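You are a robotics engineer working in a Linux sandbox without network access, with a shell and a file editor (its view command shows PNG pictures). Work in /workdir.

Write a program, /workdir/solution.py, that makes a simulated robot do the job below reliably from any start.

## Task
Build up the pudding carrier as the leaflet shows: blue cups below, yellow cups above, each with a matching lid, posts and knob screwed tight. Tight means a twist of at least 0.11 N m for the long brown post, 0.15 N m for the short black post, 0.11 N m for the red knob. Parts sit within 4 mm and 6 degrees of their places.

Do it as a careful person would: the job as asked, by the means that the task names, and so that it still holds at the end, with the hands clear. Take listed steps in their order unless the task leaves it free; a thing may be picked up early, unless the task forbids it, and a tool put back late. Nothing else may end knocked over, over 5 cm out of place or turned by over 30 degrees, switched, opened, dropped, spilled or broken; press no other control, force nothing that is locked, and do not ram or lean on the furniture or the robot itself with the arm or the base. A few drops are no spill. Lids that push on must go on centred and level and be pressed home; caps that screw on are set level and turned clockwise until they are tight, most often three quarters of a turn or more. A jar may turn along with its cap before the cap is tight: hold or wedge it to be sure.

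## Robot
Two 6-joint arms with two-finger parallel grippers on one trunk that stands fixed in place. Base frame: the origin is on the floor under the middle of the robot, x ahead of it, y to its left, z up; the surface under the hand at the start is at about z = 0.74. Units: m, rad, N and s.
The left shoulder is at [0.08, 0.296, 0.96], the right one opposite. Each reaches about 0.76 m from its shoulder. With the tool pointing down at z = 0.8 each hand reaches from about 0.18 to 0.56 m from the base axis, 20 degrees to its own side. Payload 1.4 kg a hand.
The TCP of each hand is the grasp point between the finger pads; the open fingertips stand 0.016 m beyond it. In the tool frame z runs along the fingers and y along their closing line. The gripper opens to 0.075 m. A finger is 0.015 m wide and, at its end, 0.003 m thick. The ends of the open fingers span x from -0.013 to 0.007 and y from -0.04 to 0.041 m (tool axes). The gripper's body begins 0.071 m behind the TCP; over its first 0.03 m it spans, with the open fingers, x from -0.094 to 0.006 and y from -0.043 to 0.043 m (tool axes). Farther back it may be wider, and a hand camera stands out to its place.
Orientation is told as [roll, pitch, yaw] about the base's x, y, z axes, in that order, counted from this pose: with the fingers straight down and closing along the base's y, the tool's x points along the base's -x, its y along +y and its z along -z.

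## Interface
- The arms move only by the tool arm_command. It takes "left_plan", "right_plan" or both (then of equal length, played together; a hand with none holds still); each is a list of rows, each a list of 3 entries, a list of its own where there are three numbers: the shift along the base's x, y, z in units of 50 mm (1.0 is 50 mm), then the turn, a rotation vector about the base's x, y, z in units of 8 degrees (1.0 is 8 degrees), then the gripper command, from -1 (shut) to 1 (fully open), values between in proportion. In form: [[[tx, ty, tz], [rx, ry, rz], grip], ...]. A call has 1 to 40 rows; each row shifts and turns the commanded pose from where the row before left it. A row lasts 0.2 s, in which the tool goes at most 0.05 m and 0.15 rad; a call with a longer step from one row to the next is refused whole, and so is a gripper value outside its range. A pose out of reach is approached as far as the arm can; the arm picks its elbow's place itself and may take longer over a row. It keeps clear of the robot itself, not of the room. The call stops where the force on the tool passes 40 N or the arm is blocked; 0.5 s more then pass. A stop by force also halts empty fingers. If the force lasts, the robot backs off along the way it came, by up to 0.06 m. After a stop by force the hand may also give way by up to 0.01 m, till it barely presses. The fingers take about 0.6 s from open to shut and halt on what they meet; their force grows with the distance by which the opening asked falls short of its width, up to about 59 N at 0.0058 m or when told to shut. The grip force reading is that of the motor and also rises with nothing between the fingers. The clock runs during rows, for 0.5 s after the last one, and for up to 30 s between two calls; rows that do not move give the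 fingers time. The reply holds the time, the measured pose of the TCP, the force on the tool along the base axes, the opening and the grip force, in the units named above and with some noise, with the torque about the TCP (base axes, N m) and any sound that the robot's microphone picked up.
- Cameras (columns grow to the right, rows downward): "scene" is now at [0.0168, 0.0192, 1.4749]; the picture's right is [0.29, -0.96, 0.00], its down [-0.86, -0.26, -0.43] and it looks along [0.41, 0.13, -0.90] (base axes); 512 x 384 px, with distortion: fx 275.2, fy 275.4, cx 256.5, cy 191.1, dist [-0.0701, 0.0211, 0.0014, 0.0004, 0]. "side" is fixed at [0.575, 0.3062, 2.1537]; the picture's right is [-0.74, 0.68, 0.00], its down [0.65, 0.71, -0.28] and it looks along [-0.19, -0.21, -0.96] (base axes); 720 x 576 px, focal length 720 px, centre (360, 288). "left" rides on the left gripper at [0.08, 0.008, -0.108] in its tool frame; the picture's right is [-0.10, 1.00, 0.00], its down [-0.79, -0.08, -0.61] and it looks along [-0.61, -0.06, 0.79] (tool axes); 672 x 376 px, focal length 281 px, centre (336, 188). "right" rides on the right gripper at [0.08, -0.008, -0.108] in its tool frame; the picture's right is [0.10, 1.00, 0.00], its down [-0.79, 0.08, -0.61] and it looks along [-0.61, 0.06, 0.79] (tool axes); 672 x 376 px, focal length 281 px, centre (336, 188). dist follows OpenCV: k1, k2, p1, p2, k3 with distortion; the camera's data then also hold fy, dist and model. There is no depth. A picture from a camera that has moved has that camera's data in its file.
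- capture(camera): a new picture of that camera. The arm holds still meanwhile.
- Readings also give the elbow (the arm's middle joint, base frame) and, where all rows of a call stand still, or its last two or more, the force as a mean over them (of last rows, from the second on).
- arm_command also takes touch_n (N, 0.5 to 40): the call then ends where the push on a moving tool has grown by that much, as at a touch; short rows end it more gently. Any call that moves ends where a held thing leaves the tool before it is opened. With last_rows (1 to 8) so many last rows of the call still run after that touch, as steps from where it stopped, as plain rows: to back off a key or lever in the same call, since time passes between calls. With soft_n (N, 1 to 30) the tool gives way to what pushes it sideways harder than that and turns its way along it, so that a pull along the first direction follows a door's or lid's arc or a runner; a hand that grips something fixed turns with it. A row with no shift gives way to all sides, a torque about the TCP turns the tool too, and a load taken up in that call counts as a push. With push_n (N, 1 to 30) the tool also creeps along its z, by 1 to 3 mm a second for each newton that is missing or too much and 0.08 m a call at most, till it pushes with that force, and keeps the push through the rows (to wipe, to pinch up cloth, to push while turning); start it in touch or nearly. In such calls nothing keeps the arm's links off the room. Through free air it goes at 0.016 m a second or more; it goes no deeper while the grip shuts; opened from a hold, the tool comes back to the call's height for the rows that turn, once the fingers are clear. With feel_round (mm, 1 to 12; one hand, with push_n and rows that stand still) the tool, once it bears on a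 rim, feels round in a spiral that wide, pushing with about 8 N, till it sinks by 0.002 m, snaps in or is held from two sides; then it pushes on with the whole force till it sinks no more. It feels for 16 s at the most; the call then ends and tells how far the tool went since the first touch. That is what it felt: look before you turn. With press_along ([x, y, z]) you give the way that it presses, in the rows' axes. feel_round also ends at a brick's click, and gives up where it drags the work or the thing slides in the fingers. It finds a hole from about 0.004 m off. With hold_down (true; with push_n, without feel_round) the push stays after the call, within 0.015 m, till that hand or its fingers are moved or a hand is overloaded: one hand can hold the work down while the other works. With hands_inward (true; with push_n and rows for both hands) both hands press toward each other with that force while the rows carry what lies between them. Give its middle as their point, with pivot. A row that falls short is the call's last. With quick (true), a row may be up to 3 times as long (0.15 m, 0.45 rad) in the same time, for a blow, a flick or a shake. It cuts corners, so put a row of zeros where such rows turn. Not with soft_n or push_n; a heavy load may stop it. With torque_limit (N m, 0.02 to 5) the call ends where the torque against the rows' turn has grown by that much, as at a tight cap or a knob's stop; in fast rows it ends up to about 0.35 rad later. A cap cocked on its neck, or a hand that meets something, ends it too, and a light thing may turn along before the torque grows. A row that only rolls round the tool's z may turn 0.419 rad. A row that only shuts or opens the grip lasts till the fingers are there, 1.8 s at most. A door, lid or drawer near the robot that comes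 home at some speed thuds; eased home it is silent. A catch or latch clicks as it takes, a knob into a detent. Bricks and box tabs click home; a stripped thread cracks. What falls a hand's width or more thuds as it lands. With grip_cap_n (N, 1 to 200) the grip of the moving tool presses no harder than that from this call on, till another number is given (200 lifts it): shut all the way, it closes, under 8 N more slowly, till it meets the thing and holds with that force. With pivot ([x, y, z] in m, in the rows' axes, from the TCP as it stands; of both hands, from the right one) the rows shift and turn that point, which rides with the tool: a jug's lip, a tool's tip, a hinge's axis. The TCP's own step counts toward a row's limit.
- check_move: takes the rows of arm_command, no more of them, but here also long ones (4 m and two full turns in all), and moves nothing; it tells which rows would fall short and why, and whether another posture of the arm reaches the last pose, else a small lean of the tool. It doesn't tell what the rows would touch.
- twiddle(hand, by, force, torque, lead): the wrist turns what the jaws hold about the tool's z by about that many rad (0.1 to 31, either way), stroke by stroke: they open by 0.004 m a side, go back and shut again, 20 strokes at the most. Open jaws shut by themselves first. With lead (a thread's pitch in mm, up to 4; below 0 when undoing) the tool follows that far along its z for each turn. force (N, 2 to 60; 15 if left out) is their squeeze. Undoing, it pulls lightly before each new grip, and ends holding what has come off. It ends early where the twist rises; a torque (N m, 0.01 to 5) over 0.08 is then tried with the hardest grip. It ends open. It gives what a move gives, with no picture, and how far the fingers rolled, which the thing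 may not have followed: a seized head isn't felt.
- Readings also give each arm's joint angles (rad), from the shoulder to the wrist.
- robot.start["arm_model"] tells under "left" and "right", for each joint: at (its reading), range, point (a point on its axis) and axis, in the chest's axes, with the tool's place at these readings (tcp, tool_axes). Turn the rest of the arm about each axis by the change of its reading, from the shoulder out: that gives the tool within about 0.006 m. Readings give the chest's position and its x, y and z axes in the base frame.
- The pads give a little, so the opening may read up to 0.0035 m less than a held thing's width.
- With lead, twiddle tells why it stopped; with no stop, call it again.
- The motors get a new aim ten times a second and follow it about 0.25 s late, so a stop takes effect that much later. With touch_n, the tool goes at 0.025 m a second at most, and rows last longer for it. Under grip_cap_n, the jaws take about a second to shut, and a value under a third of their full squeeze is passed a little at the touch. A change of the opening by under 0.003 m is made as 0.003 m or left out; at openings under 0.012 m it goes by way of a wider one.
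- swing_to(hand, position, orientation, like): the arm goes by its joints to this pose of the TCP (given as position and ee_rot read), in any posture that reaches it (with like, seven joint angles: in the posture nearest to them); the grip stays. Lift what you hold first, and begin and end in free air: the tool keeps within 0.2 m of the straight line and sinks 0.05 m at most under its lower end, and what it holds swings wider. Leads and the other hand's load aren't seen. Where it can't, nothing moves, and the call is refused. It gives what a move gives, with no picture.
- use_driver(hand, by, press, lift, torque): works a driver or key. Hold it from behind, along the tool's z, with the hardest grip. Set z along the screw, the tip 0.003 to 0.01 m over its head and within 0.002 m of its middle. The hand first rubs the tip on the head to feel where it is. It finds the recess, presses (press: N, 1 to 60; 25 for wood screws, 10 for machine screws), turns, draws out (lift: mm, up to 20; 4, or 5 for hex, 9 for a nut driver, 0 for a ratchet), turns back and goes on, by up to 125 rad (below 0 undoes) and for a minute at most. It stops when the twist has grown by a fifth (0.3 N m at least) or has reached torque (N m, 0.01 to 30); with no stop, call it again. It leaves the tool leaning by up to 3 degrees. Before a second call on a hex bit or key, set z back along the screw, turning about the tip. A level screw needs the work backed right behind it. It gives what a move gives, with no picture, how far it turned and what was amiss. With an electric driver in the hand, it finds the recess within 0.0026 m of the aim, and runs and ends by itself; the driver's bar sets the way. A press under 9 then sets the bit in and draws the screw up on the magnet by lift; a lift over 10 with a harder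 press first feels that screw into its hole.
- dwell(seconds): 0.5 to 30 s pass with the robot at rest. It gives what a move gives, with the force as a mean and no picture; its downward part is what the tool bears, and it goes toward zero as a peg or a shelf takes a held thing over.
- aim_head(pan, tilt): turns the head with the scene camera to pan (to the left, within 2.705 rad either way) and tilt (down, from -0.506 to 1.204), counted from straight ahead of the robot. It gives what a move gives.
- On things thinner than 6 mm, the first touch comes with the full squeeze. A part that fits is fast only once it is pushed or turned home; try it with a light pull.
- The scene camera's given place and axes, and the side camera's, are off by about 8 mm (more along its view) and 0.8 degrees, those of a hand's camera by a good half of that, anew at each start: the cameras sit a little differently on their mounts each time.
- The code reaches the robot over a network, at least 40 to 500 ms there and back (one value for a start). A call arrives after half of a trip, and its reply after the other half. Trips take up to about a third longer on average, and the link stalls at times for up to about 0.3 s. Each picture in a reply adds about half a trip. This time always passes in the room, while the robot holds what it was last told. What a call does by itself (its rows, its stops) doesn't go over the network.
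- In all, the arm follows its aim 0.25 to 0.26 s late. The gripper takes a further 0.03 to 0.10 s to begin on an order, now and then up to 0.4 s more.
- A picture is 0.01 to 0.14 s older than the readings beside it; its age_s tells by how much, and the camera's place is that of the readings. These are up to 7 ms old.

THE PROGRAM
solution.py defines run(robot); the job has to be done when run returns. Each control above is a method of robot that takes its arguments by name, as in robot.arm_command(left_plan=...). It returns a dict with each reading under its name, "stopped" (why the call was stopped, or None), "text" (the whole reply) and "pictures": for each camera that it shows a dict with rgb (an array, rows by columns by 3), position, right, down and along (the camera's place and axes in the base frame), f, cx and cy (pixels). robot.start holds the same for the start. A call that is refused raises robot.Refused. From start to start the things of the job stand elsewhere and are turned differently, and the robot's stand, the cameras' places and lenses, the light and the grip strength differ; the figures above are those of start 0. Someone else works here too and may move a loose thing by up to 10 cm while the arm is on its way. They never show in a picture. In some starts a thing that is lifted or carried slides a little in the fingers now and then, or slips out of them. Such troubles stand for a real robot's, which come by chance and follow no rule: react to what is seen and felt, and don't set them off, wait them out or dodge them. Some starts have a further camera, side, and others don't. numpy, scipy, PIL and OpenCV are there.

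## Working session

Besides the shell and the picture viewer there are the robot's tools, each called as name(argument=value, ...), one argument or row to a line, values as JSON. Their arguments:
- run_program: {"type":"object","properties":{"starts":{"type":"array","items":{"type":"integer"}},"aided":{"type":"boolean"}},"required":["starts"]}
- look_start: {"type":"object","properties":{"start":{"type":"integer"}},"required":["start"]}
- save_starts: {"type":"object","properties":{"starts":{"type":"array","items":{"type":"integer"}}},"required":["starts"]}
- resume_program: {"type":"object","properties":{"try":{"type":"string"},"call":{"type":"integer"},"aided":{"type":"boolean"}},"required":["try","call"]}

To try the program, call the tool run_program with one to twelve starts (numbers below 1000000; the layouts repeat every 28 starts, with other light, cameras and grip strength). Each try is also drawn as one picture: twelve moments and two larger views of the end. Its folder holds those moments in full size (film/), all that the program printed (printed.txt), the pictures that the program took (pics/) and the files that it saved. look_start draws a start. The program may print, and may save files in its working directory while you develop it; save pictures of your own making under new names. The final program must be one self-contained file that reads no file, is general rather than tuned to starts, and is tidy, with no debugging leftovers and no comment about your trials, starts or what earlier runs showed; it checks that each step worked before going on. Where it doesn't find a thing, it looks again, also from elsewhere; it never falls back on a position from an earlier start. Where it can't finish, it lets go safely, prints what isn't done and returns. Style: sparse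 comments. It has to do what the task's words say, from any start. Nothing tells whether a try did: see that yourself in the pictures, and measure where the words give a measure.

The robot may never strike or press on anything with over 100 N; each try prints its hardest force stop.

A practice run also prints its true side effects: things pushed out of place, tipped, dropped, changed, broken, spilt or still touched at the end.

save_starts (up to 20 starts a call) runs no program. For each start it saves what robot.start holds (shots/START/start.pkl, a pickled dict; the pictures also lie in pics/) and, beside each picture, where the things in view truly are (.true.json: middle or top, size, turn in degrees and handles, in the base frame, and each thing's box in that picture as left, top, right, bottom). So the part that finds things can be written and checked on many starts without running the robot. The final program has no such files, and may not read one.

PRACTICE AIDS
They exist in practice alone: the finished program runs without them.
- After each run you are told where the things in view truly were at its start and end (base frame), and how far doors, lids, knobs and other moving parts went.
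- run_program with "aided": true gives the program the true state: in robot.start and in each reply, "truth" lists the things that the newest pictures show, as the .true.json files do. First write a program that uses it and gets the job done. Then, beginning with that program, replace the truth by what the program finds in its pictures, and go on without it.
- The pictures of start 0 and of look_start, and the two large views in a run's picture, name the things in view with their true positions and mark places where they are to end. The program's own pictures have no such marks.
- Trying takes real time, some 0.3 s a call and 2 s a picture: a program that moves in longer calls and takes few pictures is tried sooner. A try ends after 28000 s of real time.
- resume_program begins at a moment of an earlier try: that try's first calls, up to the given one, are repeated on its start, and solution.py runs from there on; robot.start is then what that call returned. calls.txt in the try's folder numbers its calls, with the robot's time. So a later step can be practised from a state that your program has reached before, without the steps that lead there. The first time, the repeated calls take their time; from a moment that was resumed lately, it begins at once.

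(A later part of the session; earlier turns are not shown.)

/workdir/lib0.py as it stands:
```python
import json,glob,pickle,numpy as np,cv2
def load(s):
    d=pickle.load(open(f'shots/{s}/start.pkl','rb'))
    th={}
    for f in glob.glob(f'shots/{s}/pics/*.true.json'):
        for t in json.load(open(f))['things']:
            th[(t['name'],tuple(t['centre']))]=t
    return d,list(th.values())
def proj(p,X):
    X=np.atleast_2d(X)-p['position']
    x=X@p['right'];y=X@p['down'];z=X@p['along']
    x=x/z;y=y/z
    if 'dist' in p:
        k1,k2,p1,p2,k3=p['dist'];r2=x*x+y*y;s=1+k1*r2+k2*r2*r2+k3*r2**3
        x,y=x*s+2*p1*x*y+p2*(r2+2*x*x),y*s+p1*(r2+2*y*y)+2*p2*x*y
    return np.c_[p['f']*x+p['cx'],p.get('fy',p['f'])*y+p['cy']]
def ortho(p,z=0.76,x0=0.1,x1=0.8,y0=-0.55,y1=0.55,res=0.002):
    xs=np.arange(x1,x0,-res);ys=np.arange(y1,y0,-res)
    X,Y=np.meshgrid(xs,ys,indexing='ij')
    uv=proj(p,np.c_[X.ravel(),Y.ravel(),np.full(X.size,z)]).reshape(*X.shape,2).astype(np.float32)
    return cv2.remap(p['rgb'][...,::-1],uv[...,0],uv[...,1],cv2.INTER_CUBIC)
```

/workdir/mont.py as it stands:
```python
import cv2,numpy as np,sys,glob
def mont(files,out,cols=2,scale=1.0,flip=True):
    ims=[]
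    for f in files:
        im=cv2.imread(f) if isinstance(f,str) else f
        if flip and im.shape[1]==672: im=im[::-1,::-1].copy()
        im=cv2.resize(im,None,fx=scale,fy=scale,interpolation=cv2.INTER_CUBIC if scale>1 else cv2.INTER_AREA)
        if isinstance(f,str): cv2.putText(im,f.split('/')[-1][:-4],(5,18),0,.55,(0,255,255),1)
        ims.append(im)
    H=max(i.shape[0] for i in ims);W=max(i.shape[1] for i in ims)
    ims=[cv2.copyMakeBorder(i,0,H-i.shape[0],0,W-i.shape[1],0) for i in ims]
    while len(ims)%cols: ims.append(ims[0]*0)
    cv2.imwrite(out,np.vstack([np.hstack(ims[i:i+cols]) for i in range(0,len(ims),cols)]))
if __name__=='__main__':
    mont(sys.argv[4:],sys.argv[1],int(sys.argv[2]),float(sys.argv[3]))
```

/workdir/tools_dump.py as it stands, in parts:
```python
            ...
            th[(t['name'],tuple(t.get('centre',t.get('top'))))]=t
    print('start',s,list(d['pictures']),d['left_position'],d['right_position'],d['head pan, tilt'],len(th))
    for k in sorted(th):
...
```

View /workdir/v/a.png

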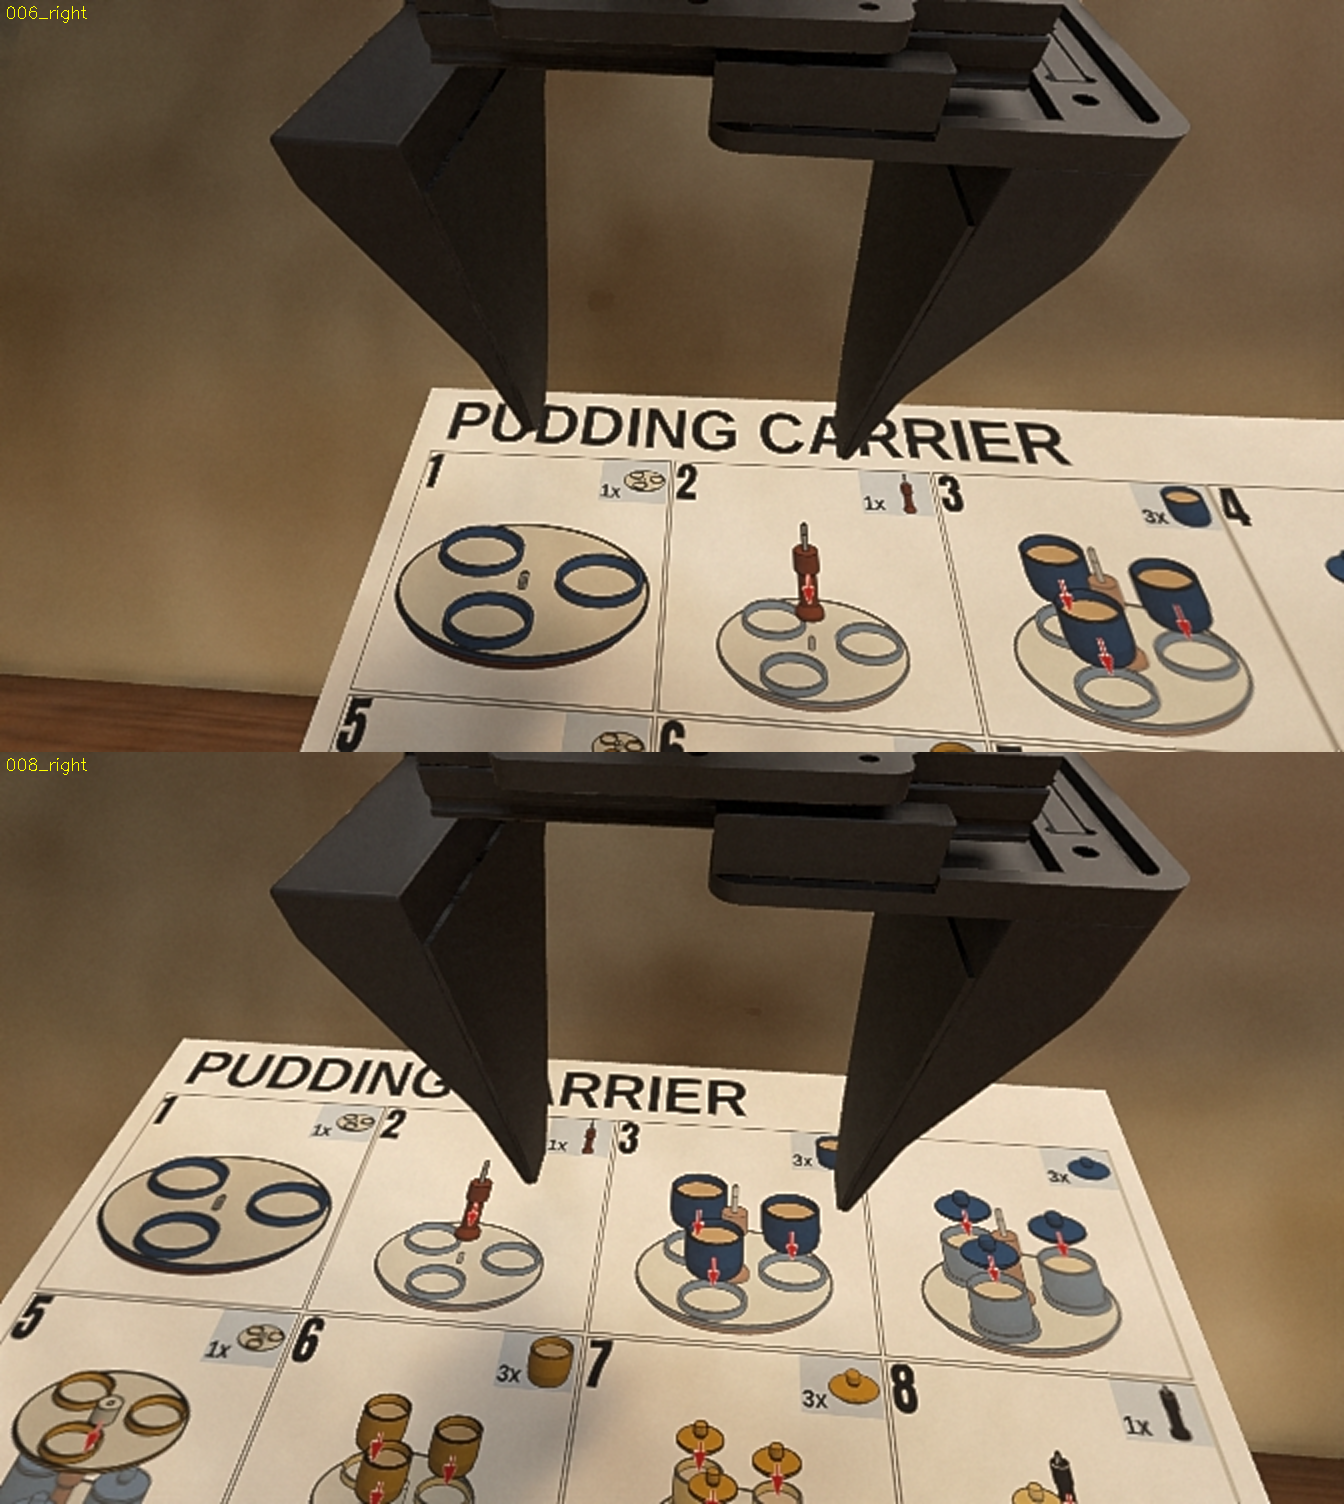

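View /workdir/v/b.png

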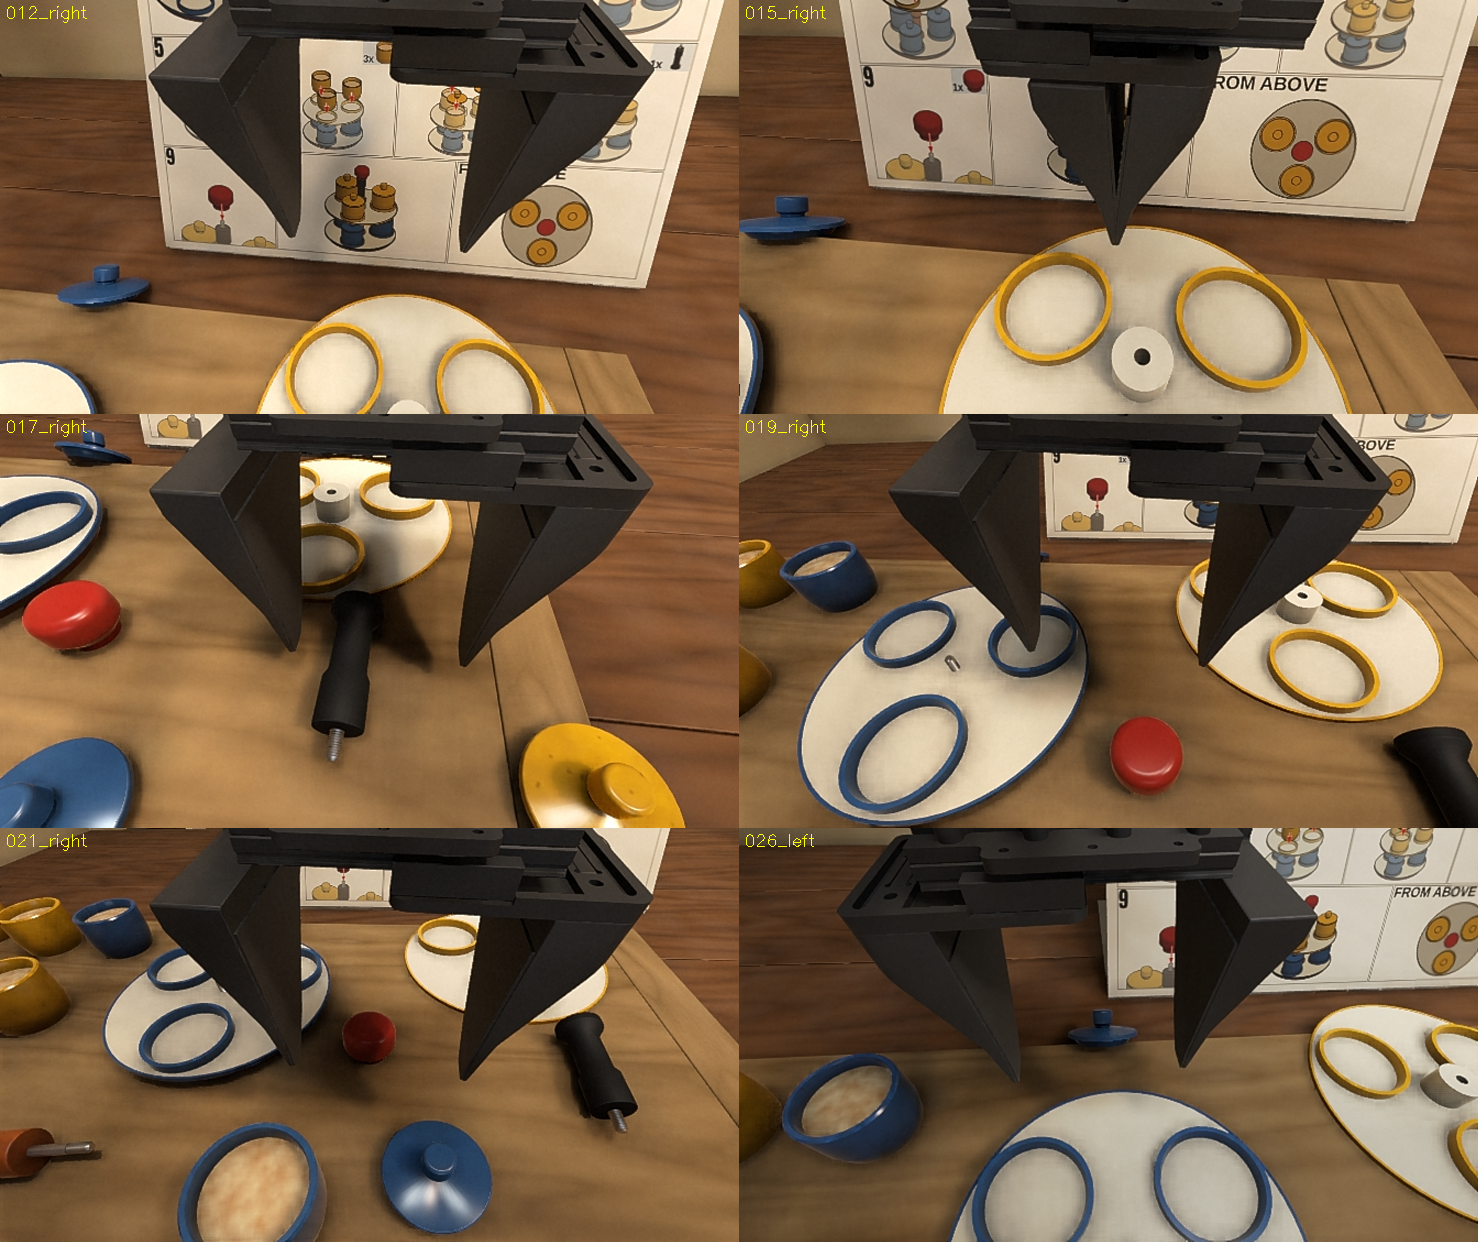

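View /workdir/v/c.png

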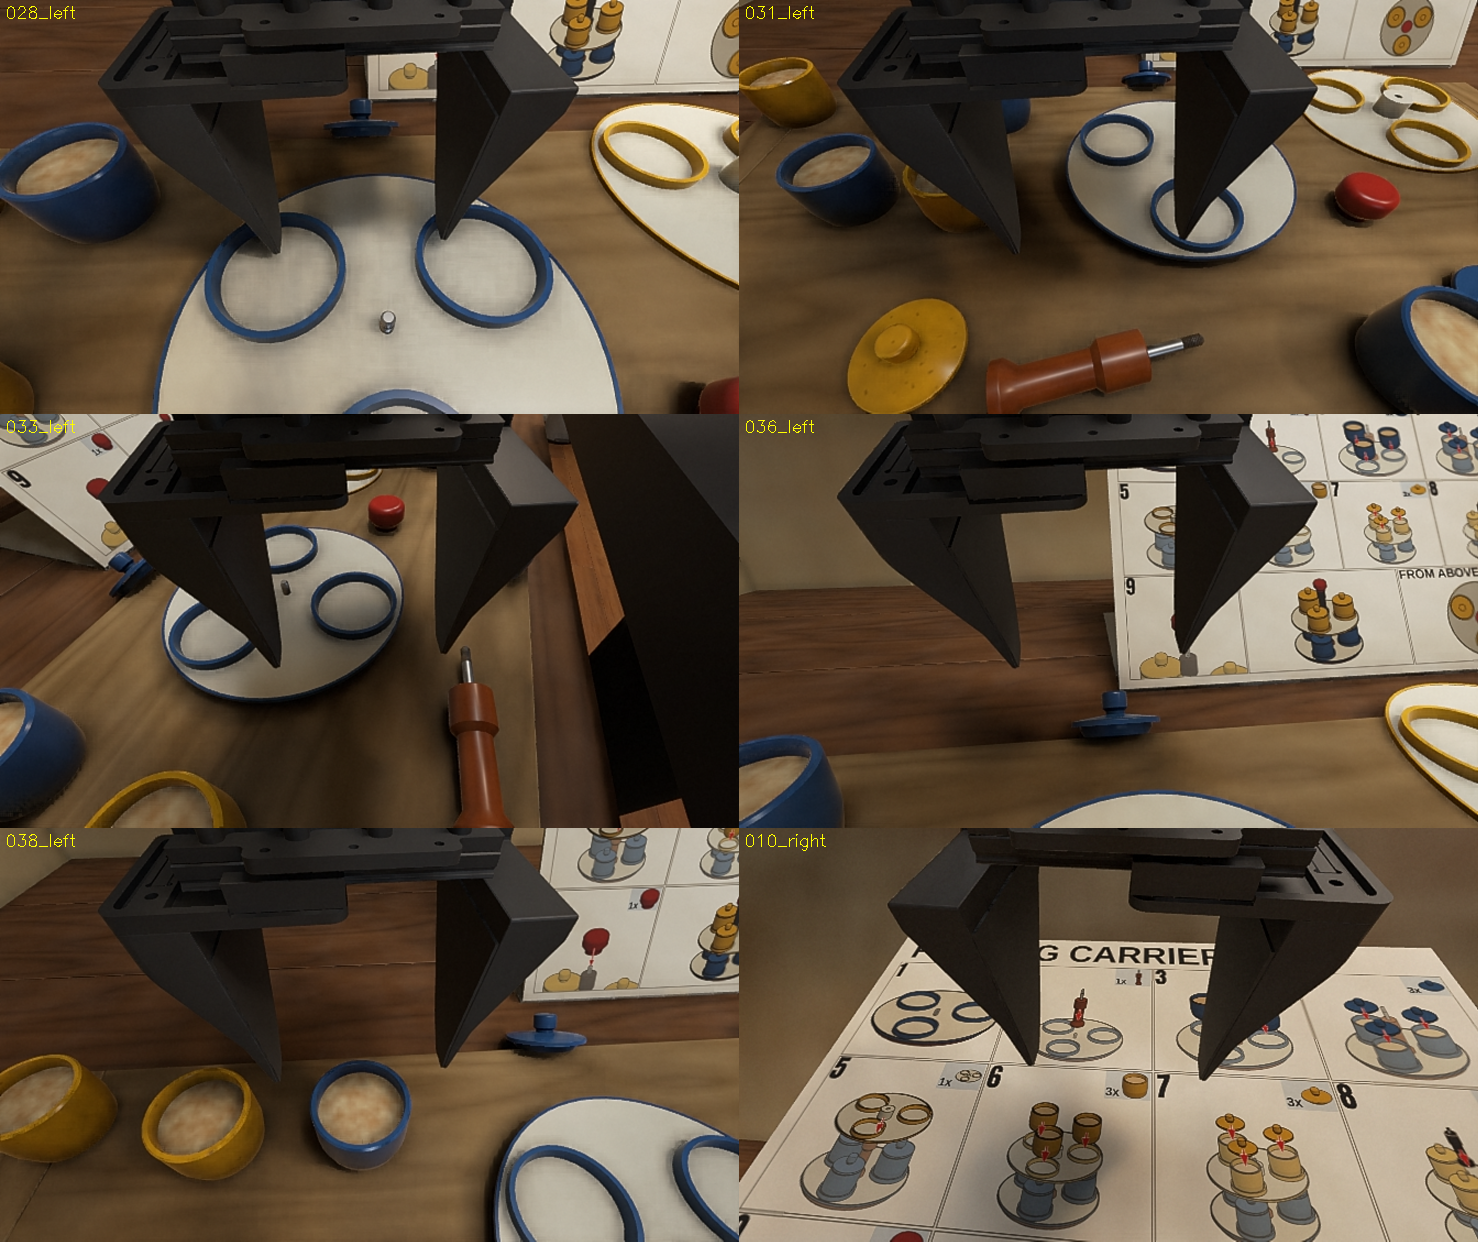

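```bash
cd /workdir; mkdir -p src
cat > t_kin.py <<'E'
from lib0 import *
from scipy.spatial.transform import Rotation as Rot
for s in range(0,32,4):
    d,_=load(s)
    for h in('left','right'):
        m=d['arm_model'][h]; P=np.array(m['point']);A=np.array(m['axis']);q=np.array(m['at'])
        t=A[1]; r=np.cross(t,[0,0,1]); o=P[0]*[1,1,0]
        L=lambda v:np.array([v@r,v@t,v[2]])
        p=[L(x-o) for x in P]; T=np.array(m['tool_axes']); tcp=np.array(m['tcp'])
        u=p[3]-p[1];f=p[4]-p[3]
        w=p[5]-p[4]; a5=L(A[5])
        dn=np.array([a5[2],0,-a5[0]])
        W=P[4]+(w@dn)*(dn[0]*r+dn[2]*np.array([0,0,1]))
        print(s,h[0],P[0],np.round(p[1],4),'L1 %.4f %.4f'%(np.linalg.norm(u),np.arctan2(u[0],u[2])-q[1]),'L2 %.4f %.4f'%(np.linalg.norm(f),np.arctan2(f[0],f[2])-q[1]+0*q[3]-q[3]*0), '%.4f'%(np.arctan2(f[0],f[2])-q[1]-q[3]*-1*-1),'w %.4f %.4f'%(w@dn,w[1]),'pitch %.4f'%(np.arctan2(-a5[2],a5[0])-q[1]-q[3]+q[4]*0), '%.4f'%q[4], np.round(T@(tcp-W),4), d['chest position'])
for s in (0,1,2,3):
    d,_=load(s)
    print({c:{k:v for k,v in p.items() if k in('f','cx','cy','fy','dist')} for c,p in d['pictures'].items()})
E
python3 t_kin.py
```

```text
0 l [ 0.06    0.3    -0.0409] [ 0.02 -0.    0.  ] L1 0.2640 0.0002 L2 0.2522 1.4531 -0.2402 w 0.0740 -0.0000 pitch -1.8376 1.3039 [0.044  0.     0.1663] [0.0001, 0.0, 0.9602]
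0 r [ 0.06   -0.3    -0.0409] [0.02 0.   0.  ] L1 0.2640 -0.0001 L2 0.2522 1.2649 -0.2402 w -0.0740 -0.0000 pitch -4.9381 1.3451 [0.044  0.     0.1663] [0.0001, 0.0, 0.9602]
4 l [ 0.06    0.3    -0.0409] [0.02 0.   0.  ] L1 0.2640 0.0002 L2 0.2521 1.3920 -0.2401 w 0.0740 0.0001 pitch -1.7403 1.4013 [0.044  0.     0.1663] [0.0003, -0.0, 0.9599]
4 r [ 0.06   -0.3    -0.0409] [0.02 0.   0.  ] L1 0.2640 0.0001 L2 0.2522 1.3230 -0.2404 w -0.0740 0.0000 pitch 1.3191 1.3191 [ 0.044  -0.      0.1663] [0.0003, -0.0, 0.9599]
8 l [ 0.06    0.3    -0.0409] [ 0.02 -0.    0.  ] L1 0.2640 0.0002 L2 0.2522 1.4959 -0.2400 w 0.0740 0.0000 pitch -1.8491 1.2924 [ 0.044  -0.      0.1663] [-0.0001, 0.0001, 0.9598]
8 r [ 0.06   -0.3    -0.0409] [ 0.02 -0.    0.  ] L1 0.2640 0.0001 L2 0.2523 1.4845 -0.2402 w -0.0740 -0.0001 pitch 1.2957 1.2957 [ 4.400e-02 -1.000e-04  1.663e-01] [-0.0001, 0.0001, 0.9598]
12 l [ 0.06    0.3    -0.0409] [ 0.02   -0.0001  0.    ] L1 0.2640 0.0000 L2 0.2522 1.1273 -0.2402 w 0.0740 0.0000 pitch -1.7728 1.3689 [4.400e-02 1.000e-04 1.662e-01] [-0.0001, 0.0001, 0.96]
12 r [ 0.06   -0.3    -0.0409] [0.02   0.0001 0.    ] L1 0.2640 -0.0002 L2 0.2523 1.3600 -0.2400 w -0.0740 -0.0001 pitch 1.3070 1.3069 [ 0.044  -0.      0.1664] [-0.0001, 0.0001, 0.96]
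16 l [ 0.06    0.3    -0.0409] [0.02 0.   0.  ] L1 0.2640 -0.0000 L2 0.2523 1.5123 -0.2400 w 0.0740 -0.0000 pitch -1.8532 1.2882 [4.410e-02 1.000e-04 1.663e-01] [-0.0, -0.0, 0.9601]
16 r [ 0.06   -0.3    -0.0409] [ 0.02 -0.    0.  ] L1 0.2640 -0.0002 L2 0.2523 1.4429 -0.2402 w -0.0740 -0.0001 pitch 1.2998 1.2997 [ 0.044  -0.      0.1663] [-0.0, -0.0, 0.9601]
20 l [ 0.06    0.3    -0.0409] [ 0.02 -0.    0.  ] L1 0.2640 0.0000 L2 0.2522 1.5080 -0.2400 w 0.0740 -0.0000 pitch -1.8539 1.2877 [ 0.0439 -0.      0.1663] [-0.0002, 0.0002, 0.9599]
20 r [ 0.06   -0.3    -0.0409] [0.02   0.0001 0.    ] L1 0.2640 0.0002 L2 0.2522 1.4224 -0.2398 w -0.0740 0.0000 pitch 1.3019 1.3018 [0.044  0.     0.1663] [-0.0002, 0.0002, 0.9599]
24 l [ 0.06    0.3    -0.0409] [ 0.02 -0.    0.  ] L1 0.2640 0.0001 L2 0.2522 1.3721 -0.2403 w 0.0740 -0.0000 pitch -1.6999 1.4416 [0.044  0.     0.1663] [-0.0001, -0.0001, 0.9598]
24 r [ 0.06   -0.3    -0.0409] [0.02 0.   0.  ] L1 0.2640 -0.0004 L2 0.2523 1.3352 -0.2400 w -0.0739 -0.0001 pitch 1.3159 1.3160 [ 0.0439 -0.      0.1663] [-0.0001, -0.0001, 0.9598]
28 l [ 0.06    0.3    -0.0409] [ 0.02 -0.    0.  ] L1 0.2640 -0.0000 L2 0.2522 1.2671 -0.2400 w 0.0739 0.0001 pitch -1.6260 1.5155 [0.044  0.     0.1663] [0.0001, 0.0001, 0.96]
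28 r [ 0.06   -0.3    -0.0409] [0.0199 0.     0.    ] L1 0.2641 0.0004 L2 0.2521 1.2232 -0.2400 w -0.0740 0.0000 pitch -4.9281 1.3551 [ 0.0439 -0.      0.1663] [0.0001, 0.0001, 0.96]
{'scene': {'f': 275.2, 'cx': 256.5, 'cy': 191.1, 'fy': 275.4, 'dist': array([-0.0701,  0.0211,  0.0014,  0.0004,  0.    ])}, 'right': {'f': 281.4, 'cx': 336.0, 'cy': 188.0}, 'left': {'f': 281.4, 'cx': 336.0, 'cy': 188.0}, 'side': {'f': 720.1, 'cx': 360.0, 'cy': 288.0}}
{'scene': {'f': 228.2, 'cx': 256.5, 'cy': 191.1, 'fy': 228.3, 'dist': array([-0.0701,  0.0211,  0.0014,  0.0004,  0.    ])}, 'right': {'f': 281.4, 'cx': 336.0, 'cy': 188.0}, 'left': {'f': 281.4, 'cx': 336.0, 'cy': 188.0}, 'side': {'f': 591.7, 'cx': 360.0, 'cy': 288.0}}
{'scene': {'f': 253.2, 'cx': 256.5, 'cy': 191.1, 'fy': 253.4, 'dist': array([-0.0701,  0.0211,  0.0014,  0.0004,  0.    ])}, 'right': {'f': 281.4, 'cx': 336.0, 'cy': 188.0}, 'left': {'f': 281.4, 'cx': 336.0, 'cy': 188.0}, 'side': {'f': 791.3, 'cx': 360.0, 'cy': 288.0}}
{'scene': {'f': 259.5, 'cx': 256.5, 'cy': 191.1, 'fy': 259.7, 'dist': array([-0.0701,  0.0211,  0.0014,  0.0004,  0.    ])}, 'right': {'f': 281.4, 'cx': 336.0, 'cy': 188.0}, 'left': {'f': 281.4, 'cx': 336.0, 'cy': 188.0}, 'side': {'f': 562.4, 'cx': 360.0, 'cy': 288.0}}
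```

```bash
cd /workdir; df -h . | tail -1; cat > src/kin.py <<'E'
import numpy as np
import cv2
from scipy.spatial.transform import Rotation

SIDE = {"left": 1.0, "right": -1.0}
UP = np.array([0.0, 0.0, 1.0])
TOOL_DOWN = np.diag([-1.0, 1.0, -1.0])
SHOULDER_Z, SHOULDER_OUT = 0.96, 0.02
UPPER_ARM, FOREARM, ELBOW_BEND, WRIST = 0.264, 0.2522, 0.2402, 0.074
TCP_OFFSET = np.array([0.044, 0.0, 0.1663])
Q_LOW = np.array([-2.5, -1.536, 0.2402, -1.536, -1.536, -2.059])
Q_HIGH = np.array([2.5, 2.059, 3.054, 1.536, 1.536, 2.059])


def unit(v):
    v = np.asarray(v, float)
    return v / np.maximum(np.linalg.norm(v, axis=-1, keepdims=True), 1e-12)


def rot(axis, angle):
    angle = np.asarray(angle, float)
    c, s = np.cos(angle), np.sin(angle)
    i, j = (axis + 1) % 3, (axis + 2) % 3
    R = np.zeros(angle.shape + (3, 3))
    R[..., axis, axis] = 1
    R[..., i, i], R[..., j, j], R[..., j, i], R[..., i, j] = c, c, s, -s
    return R


def exp_rot(w):
    return cv2.Rodrigues(np.asarray(w, float))[0]


def log_rot(R):
    return Rotation.from_matrix(R).as_rotvec()


def pose(R=None, p=(0, 0, 0)):
    R = np.eye(3) if R is None else np.asarray(R)
    T = np.zeros(R.shape[:-2] + (4, 4))
    T[..., :3, :3], T[..., :3, 3], T[..., 3, 3] = R, p, 1
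    return T


def inv(T):
    R = np.swapaxes(T[..., :3, :3], -1, -2)
    return pose(R, -np.einsum("...ij,...j->...i", R, T[..., :3, 3]))


def apply(T, X):
    return np.asarray(X) @ np.swapaxes(T[..., :3, :3], -1, -2) + (T[..., None, :3, 3] if T.ndim > 2 else T[:3, 3])


def shifted(T, d):
    T = T.copy()
    T[..., :3, 3] += d
    return T


def chain(hand, q):
    """Joint points, joint axes and tool pose for joint angles q (..., 6)."""
    q = np.asarray(q, float)
    Z = rot(2, q[..., 0])
    out, across = Z[..., 0], Z[..., 1]

    def link(angle):
        return np.sin(angle)[..., None] * out + np.cos(angle)[..., None] * UP

    pitch = q[..., 1] + q[..., 2] + q[..., 3]
    root = np.array([0.06, 0.3 * SIDE[hand], SHOULDER_Z]) + 0 * out
    shoulder = root + SHOULDER_OUT * out
    elbow = shoulder + UPPER_ARM * link(q[..., 1])
    wrist = elbow + FOREARM * link(q[..., 1] + q[..., 2] - ELBOW_BEND)
    cross = wrist + WRIST * link(pitch)
    A = Z @ rot(1, pitch - np.pi)
    B = A @ rot(0, q[..., 4])
    R = B @ rot(2, q[..., 5]) @ TOOL_DOWN
    points = np.stack([root, shoulder, elbow, wrist, cross, cross], -2)
    axes = np.stack([Z[..., 2], across, across, across, A[..., 0], B[..., 2]], -2)
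    return points, axes, pose(R, cross + R @ TCP_OFFSET)


def fk(hand, q):
    return chain(hand, q)[2]


def jacobian(hand, q):
    points, axes, T = chain(hand, q)
    return np.swapaxes(np.concatenate([np.cross(axes, T[..., None, :3, 3] - points), axes], -1), -1, -2)


def ik(hand, T):
    """Joint angles for tool poses T and the least room (rad) to a joint limit; below 0 is out of reach."""
    R = T[..., :3, :3]
    cross = T[..., :3, 3] - R @ TCP_OFFSET - np.array([0.06, 0.3 * SIDE[hand], SHOULDER_Z])
    q1 = np.arctan2(cross[..., 1], cross[..., 0])
    M = rot(2, -q1) @ R @ TOOL_DOWN
    q5 = -np.arcsin(np.clip(M[..., 1, 2], -1, 1))
    pitch = np.arctan2(M[..., 0, 2], M[..., 2, 2]) + np.pi
    q6 = np.arctan2(M[..., 1, 0], M[..., 1, 1])
    r = np.hypot(cross[..., 0], cross[..., 1]) - SHOULDER_OUT - WRIST * np.sin(pitch)
    z = cross[..., 2] - WRIST * np.cos(pitch)
    c = (r * r + z * z - UPPER_ARM ** 2 - FOREARM ** 2) / (2 * UPPER_ARM * FOREARM)
    bend = np.arccos(np.clip(c, -1, 1))
    q2 = np.arctan2(r, z) - np.arctan2(FOREARM * np.sin(bend), UPPER_ARM + FOREARM * np.cos(bend))
    q = np.stack([q1, q2, bend + ELBOW_BEND, pitch - q2 - bend - ELBOW_BEND, q5, q6], -1)
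    room = np.minimum(q - Q_LOW, Q_HIGH - q).min(-1) - np.maximum(c - 1, 0)
    return q, room


def read_pose(reply, hand):
    R = Rotation.from_euler("xyz", reply[hand + "_ee_rot"]).as_matrix() @ TOOL_DOWN
    return pose(R, reply[hand + "_position"])


def read_joints(reply, hand):
    a, s = reply[hand + "_joint angles"], SIDE[hand]
    return np.array([-s * a[0], a[1], a[3], a[4], s * (a[5] - np.pi / 2), s * a[6]])


def tool_pose(p, yaw=0.0, tilt=0.0):
    """Fingers level; tilt above 0 points them toward the heading yaw, with the camera underneath."""
    return pose(rot(2, yaw) @ rot(1, -np.asarray(tilt, float)) @ TOOL_DOWN, p)
E
cat > t_kin.py <<'E'
import sys,pickle; sys.path.insert(0,'src')
from kin import *
np.set_printoptions(precision=4,suppress=True,linewidth=150)
L=pickle.load(open('runs/005_start0/log.pkl','rb'))
for r,c in L[::2]:
    for h in('left','right'):
        q=read_joints(r,h);T=read_pose(r,h);F=fk(h,q)
        print(h,(T[:3,3]-F[:3,3])*1000,log_rot(T[:3,:3]@F[:3,:3].T)*1000,(ik(h,T)[0]-q)*1000,r['chest position'])
    for k,p in c['pictures'].items():
        if k!='scene':
            C=pose(np.c_[p['right'],p['down'],p['along']],p['position']); print((inv(read_pose(r,k))@C)[:3].ravel())
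E
python3 t_kin.py
```

```text
/dev/vda        252G  1.6G   80G   2% /
left [-0.1096  0.2482  0.1649] [ 1.7833  0.4611 -0.0004] [-0.0876 -0.331  -0.1842  0.1079  1.7963  0.0876] [0.0001, 0.0, 0.9602]
right [ 0.4627 -1.0187  0.0448] [-0.2046 -0.4414 -1.422 ] [-2.1895 -0.0738  0.2268 -0.7287  0.3181  0.833 ] [0.0001, 0.0, 0.9602]
[ 0.0971 -0.787  -0.6093  0.0804  0.9952  0.0768  0.0593 -0.0086  0.0001 -0.6122  0.7907 -0.1075]
left [-0.4517  0.1203 -0.2611] [0.8668 2.2387 0.0014] [ 0.0475  0.1843  1.2049  0.2034  1.7963 -0.0475] [0.0001, 0.0, 0.9602]
right [-0.1218  0.3545  0.6307] [ 1.1949 -0.7325 -0.3543] [ 0.5744 -0.9987 -0.4382  0.6991 -0.0778 -1.3377] [0.0001, 0.0, 0.9602]
[ 0.0992 -0.7931 -0.6009  0.0836  0.995   0.0804  0.0581 -0.0101  0.0022 -0.6037  0.7972 -0.1068]
left [-0.0244  0.3406 -0.2392] [ 1.7933 -1.5389  0.0014] [ 0.5214 -1.4778  2.4301 -3.1414  0.8878 -0.5206] [0.0001, 0.0, 0.9602]
right [-0.0365  0.1336  0.1116] [-0.1192  0.9503  2.0389] [ 0.3807  3.9101 -7.9838  4.9927  0.1749  1.6625] [0.0001, 0.0, 0.9602]
[ 0.0964 -0.7897 -0.6059  0.08    0.9953  0.0769  0.0581 -0.009   0.0006 -0.6087  0.7934 -0.1068]
left [ 0.0756  0.4406 -0.1392] [ 1.7933 -1.5389  0.0014] [ 0.6563 -0.9749  1.4378 -2.6519  0.8876 -0.6555] [0.0001, 0.0, 0.9602]
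right [0.4917 0.1805 0.2078] [ 1.5472 -0.6243  0.1645] [-0.5267  0.2759 -1.6514  0.2717  1.2215  0.7342] [0.0001, 0.0, 0.9602]
[ 0.097  -0.7915 -0.6034  0.082   0.9953  0.0783  0.0573 -0.0091  0.0019 -0.6061  0.7954 -0.1069]
left [-0.2656  0.3131 -0.5652] [0.8768 0.2388 0.0023] [ 0.7911 -0.4594  2.8271 -2.5566  0.8874 -0.7903] [0.0001, 0.0, 0.9602]
right [ 0.3491 -0.0015 -0.135 ] [ 1.0075 -2.4172  0.0071] [-0.2398 -1.0549  1.7815 -3.1837 -0.9097  0.2394] [0.0001, 0.0, 0.9602]
[ 0.0966 -0.7881 -0.608   0.0797  0.9953  0.0765  0.059  -0.0085  0.     -0.6108  0.7918 -0.1077]
left [ 0.0069 -0.3909 -0.0114] [-0.5699  0.5471  0.0046] [-0.4957  1.1282 -1.9077  1.055  -0.7382  0.5021] [0.0001, 0.0, 0.9602]
right [-0.4272  0.39   -0.1529] [0.2421 0.7562 0.999 ] [ 1.5278 -0.822   1.5368  0.042   0.2527 -0.5283] [0.0001, 0.0, 0.9602]
[-0.0975 -0.7867 -0.6095  0.0797  0.9952 -0.0776 -0.0592  0.0073 -0.0007 -0.6124  0.7905 -0.1078]
left [-0.2838  0.1375  0.133 ] [-0.6101  1.3168 -0.0043] [ 0.6321 -0.4891  0.2899  1.1179 -1.1256 -0.6329] [0.0001, 0.0, 0.9602]
right [-0.4272  0.39   -0.0529] [0.2421 0.7562 0.999 ] [ 1.5278 -0.8739  1.1865  0.4441  0.2527 -0.5283] [0.0001, 0.0, 0.9602]
[-0.0981 -0.7871 -0.6089  0.0801  0.9952 -0.0782 -0.0593  0.0077 -0.0009 -0.6119  0.791  -0.108 ]
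left [-0.1186 -0.4797  0.068 ] [ 0.9265 -1.0316 -0.3069] [-1.5874 -0.1322  0.1808 -0.4911  1.719   0.5611] [0.0001, 0.0, 0.9602]
right [-0.2272  0.19    0.1471] [0.2421 0.7562 0.999 ] [ 0.7496 -0.2272 -0.2362  1.2147  0.251   0.2499] [0.0001, 0.0, 0.9602]
[-0.0982 -0.7876 -0.6084  0.0793  0.9951 -0.077  -0.0609  0.008   0.0011 -0.6115  0.7913 -0.1082]
```

```bash
cd /workdir; cat > src/devlog.py <<'E'
import pickle, time, cv2, numpy as np
class Logged:
    def __init__(s, robot):
        s.r=robot; s.start=robot.start; s.Refused=robot.Refused; s.f=open('log.pkl','wb'); s.n=0
        s.put('start',{},robot.start)
    def put(s,name,kw,rep):
        d=dict(rep)
        d['pictures']={c:{**p,'rgb':cv2.imencode('.png',p['rgb'])[1]} for c,p in rep.get('pictures',{}).items()}
        pickle.dump((name,kw,d),s.f); s.f.flush()
    def note(s,tag,**kw):
        pickle.dump(('note:'+tag,kw,{}),s.f); s.f.flush()
    def __getattr__(s,name):
        def f(**kw):
            s.n+=1
            rep=getattr(s.r,name)(**kw); s.put(name,kw,rep); return rep
        return f
def readlog(path):
    if not path.endswith('.pkl'): path+='/log.pkl'
    out=[]
    with open(path,'rb') as f:
        while True:
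            try: out.append(pickle.load(f))
            except EOFError: break
    return out
def pic(p):
    return {**p,'rgb':cv2.imdecode(p['rgb'],1)} if p['rgb'].ndim<3 else p
E
cat > src/exp0.py <<'E'
from kin import *
class Simple:
    def __init__(s,robot):
        s.robot=robot; s.r=robot.start; s.cmd={h:read_pose(s.r,h) for h in SIDE}; s.g={h:1.0 for h in SIDE}
    def rows(s,h,path):
        rows=[];T=s.cmd[h]
        for B in path:
            d=B[:3,3]-T[:3,3];w=log_rot(B[:3,:3]@T[:3,:3].T)
            rows.append([list(d/.05),list(np.degrees(w)/8),s.g[h]]);T=B
        s.cmd[h]=T
        return rows
    def line(s,h,B,v=.04,w=.13):
        A=s.cmd[h];d=B[:3,3]-A[:3,3];r=log_rot(B[:3,:3]@A[:3,:3].T)
        n=int(max(np.linalg.norm(d)/v,np.linalg.norm(r)/w))+1
        return [pose(exp_rot(r*t)@A[:3,:3],A[:3,3]+d*t) for t in np.arange(1,n+1)/n]
    def jline(s,h,B):
        a=ik(h,s.cmd[h])[0];b=ik(h,B)[0]
        for n in range(1,41):
            P=fk(h,a+(b-a)*np.arange(n+1)[:,None]/n)
            if np.linalg.norm(np.diff(P[:,:3,3],axis=0),axis=1).max()<.045 and np.linalg.norm(log_rot(P[1:,:3,:3]@P[:-1,:3,:3].transpose(0,2,1)),axis=1).max()<.14: break
        return list(P[1:])
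    def play(s,h,path,still=2,**kw):
        rows=s.rows(h,path)+[[[0,0,0],[0,0,0],s.g[h]]]*still
        while rows:
            s.r=s.robot.arm_command(**{h+'_plan':rows[:40]},**kw); rows=rows[40:]
        s.robot.note('cmd',hand=h,T=s.cmd[h].copy())
        if s.r['stopped']: print('STOP',s.r['stopped'])
        return s.r
E
cat > solution.py <<'E'
import sys; sys.path.insert(0,'/workdir/src')
from devlog import *
from exp0 import *
def run(robot):
    robot=Logged(robot); S=Simple(robot); rng=np.random.default_rng(1)
    tier=[t for t in robot.start['truth'] if t['name']=='upper tier'] if isinstance(robot.start['truth'],list) else None
    print(type(robot.start['truth']), str(robot.start['truth'])[:300])
    base={0.457:(.41,.105),0.589:(.517,-.04)}.get(tier[0]['centre'][0] if tier else 0.457)
    B=np.array([*base,.765])
    for h in SIDE: S.play(h,S.jline(h,tool_pose([.28,.42*SIDE[h],.97],0,0)))
    robot.capture(camera='scene')
    for h in SIDE:
        n=0
        while n<36:
            yaw=rng.uniform(-2.2,2.2);tilt=rng.uniform(-.5,1.0)
            T=tool_pose([0,0,0],yaw,tilt); T[:3,:3]=T[:3,:3]@rot(0,rng.uniform(-.3,.3))
            c=T[:3,:3]@[.08,0,-.108]; a=T[:3,:3]@unit([rng.uniform(-.6,-.1),rng.uniform(-.2,.2),.85])
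            T[:3,3]=B-a*rng.uniform(.2,.36)-c
            q,room=ik(h,T)
            if room<.08 or T[2,3]<.86 or T[0,3]>.53 or (T[:3,3]+c)[2]<.88 or T[0,3]<.2 or (T[:3,3]+c)[0]<.17: continue
            P=np.array(S.jline(h,T)); X=apply(P,np.array([[0,0,.016],[.1,0,-.1],[-.1,0,-.07]]))
            if X[...,2].min()<.84 or X[...,0].max()>.60: continue
            r=S.play(h,list(P)); robot.capture(camera=h); n+=1
            if n%6==0:
                for k in range(2):
                    d=rng.normal(size=3)*.003
                    S.play(h,[shifted(S.cmd[h],d)]); robot.capture(camera=h)
        S.play(h,S.line(h,tool_pose(S.cmd[h][:3,3]*[1,1,0]+[0,0,.93],ik(h,S.cmd[h])[0][0],.5)))
        S.play(h,S.jline(h,tool_pose([.28,.42*SIDE[h],.97],0,0)))
        for g in (.5,0,-.5,-1):
            S.g[h]=g; S.play(h,[],still=5); robot.capture(camera=h)
E
```

```text
(no output)
```

run_program(
  starts=[0,2],
  aided=true,
)

```text
start 0: the program ran to its end; ended at 283 s after 215 calls; force stops 0; side effects: none; picture: runs/006_start0/film.png
truly, at the start (base frame, m): upper tier middle [0.457, -0.136, 0.764], turned -91.0 degrees; blue pudding cup middle [0.459, 0.25, 0.775], turned -90.0 degrees; blue cup lid middle [0.34, 0.452, 0.767], turned -143.0 degrees; blue pudding cup middle [0.359, 0.337, 0.775], turned -90.0 degrees; blue cup lid middle [0.529, 0.104, 0.763], turned 137.0 degrees; blue pudding cup middle [0.227, 0.008, 0.775], turned 8.0 degrees; blue cup lid middle [0.252, -0.07, 0.767], turned 91.0 degrees; yellow pudding cup middle [0.459, 0.337, 0.775], turned -90.0 degrees; yellow cup lid middle [0.249, 0.265, 0.767], turned -151.0 degrees; yellow pudding cup middle [0.475, 0.437, 0.775], turned 58.0 degrees; yellow cup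 lid middle [0.23, 0.449, 0.767], turned 139.0 degrees; yellow pudding cup middle [0.35, 0.259, 0.775], turned -56.0 degrees; yellow cup lid middle [0.28, -0.268, 0.767], turned 152.0 degrees; long brown post middle [0.236, 0.167, 0.767], turned 9.0 degrees; short black post middle [0.319, -0.168, 0.766], turned 94.0 degrees; red knob middle [0.334, -0.027, 0.767], turned 175.0 degrees
truly, at the end (base frame, m): upper tier middle [0.457, -0.136, 0.764], turned -91.0 degrees; blue pudding cup middle [0.459, 0.25, 0.775], turned -90.0 degrees; blue cup lid middle [0.34, 0.452, 0.767], turned -143.0 degrees; blue pudding cup middle [0.359, 0.337, 0.775], turned -90.0 degrees; blue cup lid middle [0.529, 0.104, 0.763], turned 137.0 degrees; blue pudding cup middle [0.227, 0.008, 0.775], turned 8.0 degrees; blue cup lid middle [0.252, -0.07, 0.767], turned 91.0 degrees; yellow pudding cup middle [0.459, 0.337, 0.775], turned -90.0 degrees; yellow cup lid middle [0.249, 0.265, 0.767], turned -151.0 degrees; yellow pudding cup middle [0.475, 0.437, 0.775], turned 58.0 degrees; yellow cup lid middle [0.23, 0.449, 0.767], turned 139.0 degrees; yellow pudding cup middle [0.35, 0.259, 0.775], turned -56.0 degrees; yellow cup lid middle [0.28, -0.268, 0.767], turned 152.0 degrees; long brown post middle [0.236, 0.167, 0.767], turned 9.0 degrees; short black post middle [0.319, -0.168, 0.766], turned 94.0 degrees; red knob middle [0.334, -0.027, 0.767], turned 175.0 degrees
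<class 'list'> [{'name': 'upper tier', 'centre': [0.457, -0.136, 0.764], 'size': [0.176, 0.176, 0.02], 'yaw': -91.0, 'tilt': 0, 'foot_top_z': [0.754, 0.774]}, {'name': 'blue pudding cup', 'centre': [0.459, 0.25, 0.775], 'size': [0.055, 0.055, 0.042], 'yaw': -90.0, 'tilt': 0, 'foot_top_z': [0.754, 0.796]}, {'name':

start 2: the program ran to its end; ended at 286 s after 215 calls; force stops 0; side effects: none; picture: runs/006_start2/film.png
truly, at the start (base frame, m): upper tier middle [0.589, -0.258, 0.764], turned 13.0 degrees; blue pudding cup middle [0.712, 0.03, 0.767], turned 88.0 degrees; blue cup lid middle [0.501, 0.393, 0.762], turned 13.0 degrees; blue pudding cup middle [0.517, 0.238, 0.775], turned 83.0 degrees; blue cup lid middle [0.361, 0.13, 0.767], turned 64.0 degrees; blue pudding cup middle [0.383, -0.16, 0.775], turned 67.0 degrees; blue cup lid middle [0.376, -0.246, 0.767], turned 93.0 degrees; yellow pudding cup middle [0.629, 0.237, 0.775], turned 99.0 degrees; yellow cup lid middle [0.409, 0.237, 0.767], turned -90.0 degrees; yellow pudding cup middle [0.603, 0.342, 0.775], turned -59.0 degrees; yellow cup lid middle [0.338, 0.323, 0.762], turned -160.0 degrees; yellow pudding cup middle [0.46, 0.144, 0.775], turned 2.0 degrees; yellow cup lid middle [0.35, -0.377, 0.767], turned -149.0 degrees; long brown post middle [0.389, 0.06, 0.806], turned -90.0 degrees; short black post middle [0.405, -0.029, 0.766], turned -22.0 degrees; red knob middle [0.372, -0.086, 0.767], turned 0.0 degrees
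truly, at the end (base frame, m): upper tier middle [0.589, -0.258, 0.764], turned 13.0 degrees; blue pudding cup middle [0.712, 0.03, 0.767], turned 88.0 degrees; blue cup lid middle [0.501, 0.393, 0.762], turned 13.0 degrees; blue pudding cup middle [0.517, 0.238, 0.775], turned 83.0 degrees; blue cup lid middle [0.361, 0.13, 0.767], turned 64.0 degrees; blue pudding cup middle [0.383, -0.16, 0.775], turned 67.0 degrees; blue cup lid middle [0.376, -0.246, 0.767], turned 93.0 degrees; yellow pudding cup middle [0.629, 0.237, 0.775], turned 99.0 degrees; yellow cup lid middle [0.409, 0.237, 0.767], turned -90.0 degrees; yellow pudding cup middle [0.603, 0.342, 0.775], turned -59.0 degrees; yellow cup lid middle [0.338, 0.323, 0.762], turned -160.0 degrees; yellow pudding cup middle [0.46, 0.144, 0.775], turned 2.0 degrees; yellow cup lid middle [0.35, -0.377, 0.767], turned -149.0 degrees; long brown post middle [0.389, 0.06, 0.806], turned -90.0 degrees; short black post middle [0.405, -0.029, 0.766], turned -22.0 degrees; red knob middle [0.372, -0.086, 0.767], turned 0.0 degrees
<class 'list'> [{'name': 'upper tier', 'centre': [0.589, -0.258, 0.764], 'size': [0.176, 0.176, 0.02], 'yaw': 13.0, 'tilt': 0, 'foot_top_z': [0.754, 0.774]}, {'name': 'blue pudding cup', 'centre': [0.712, 0.03, 0.767], 'size': [0.055, 0.055, 0.042], 'yaw': 88.0, 'tilt': 88, 'foot_top_z': [0.728, 0.806]}, {'name':
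```

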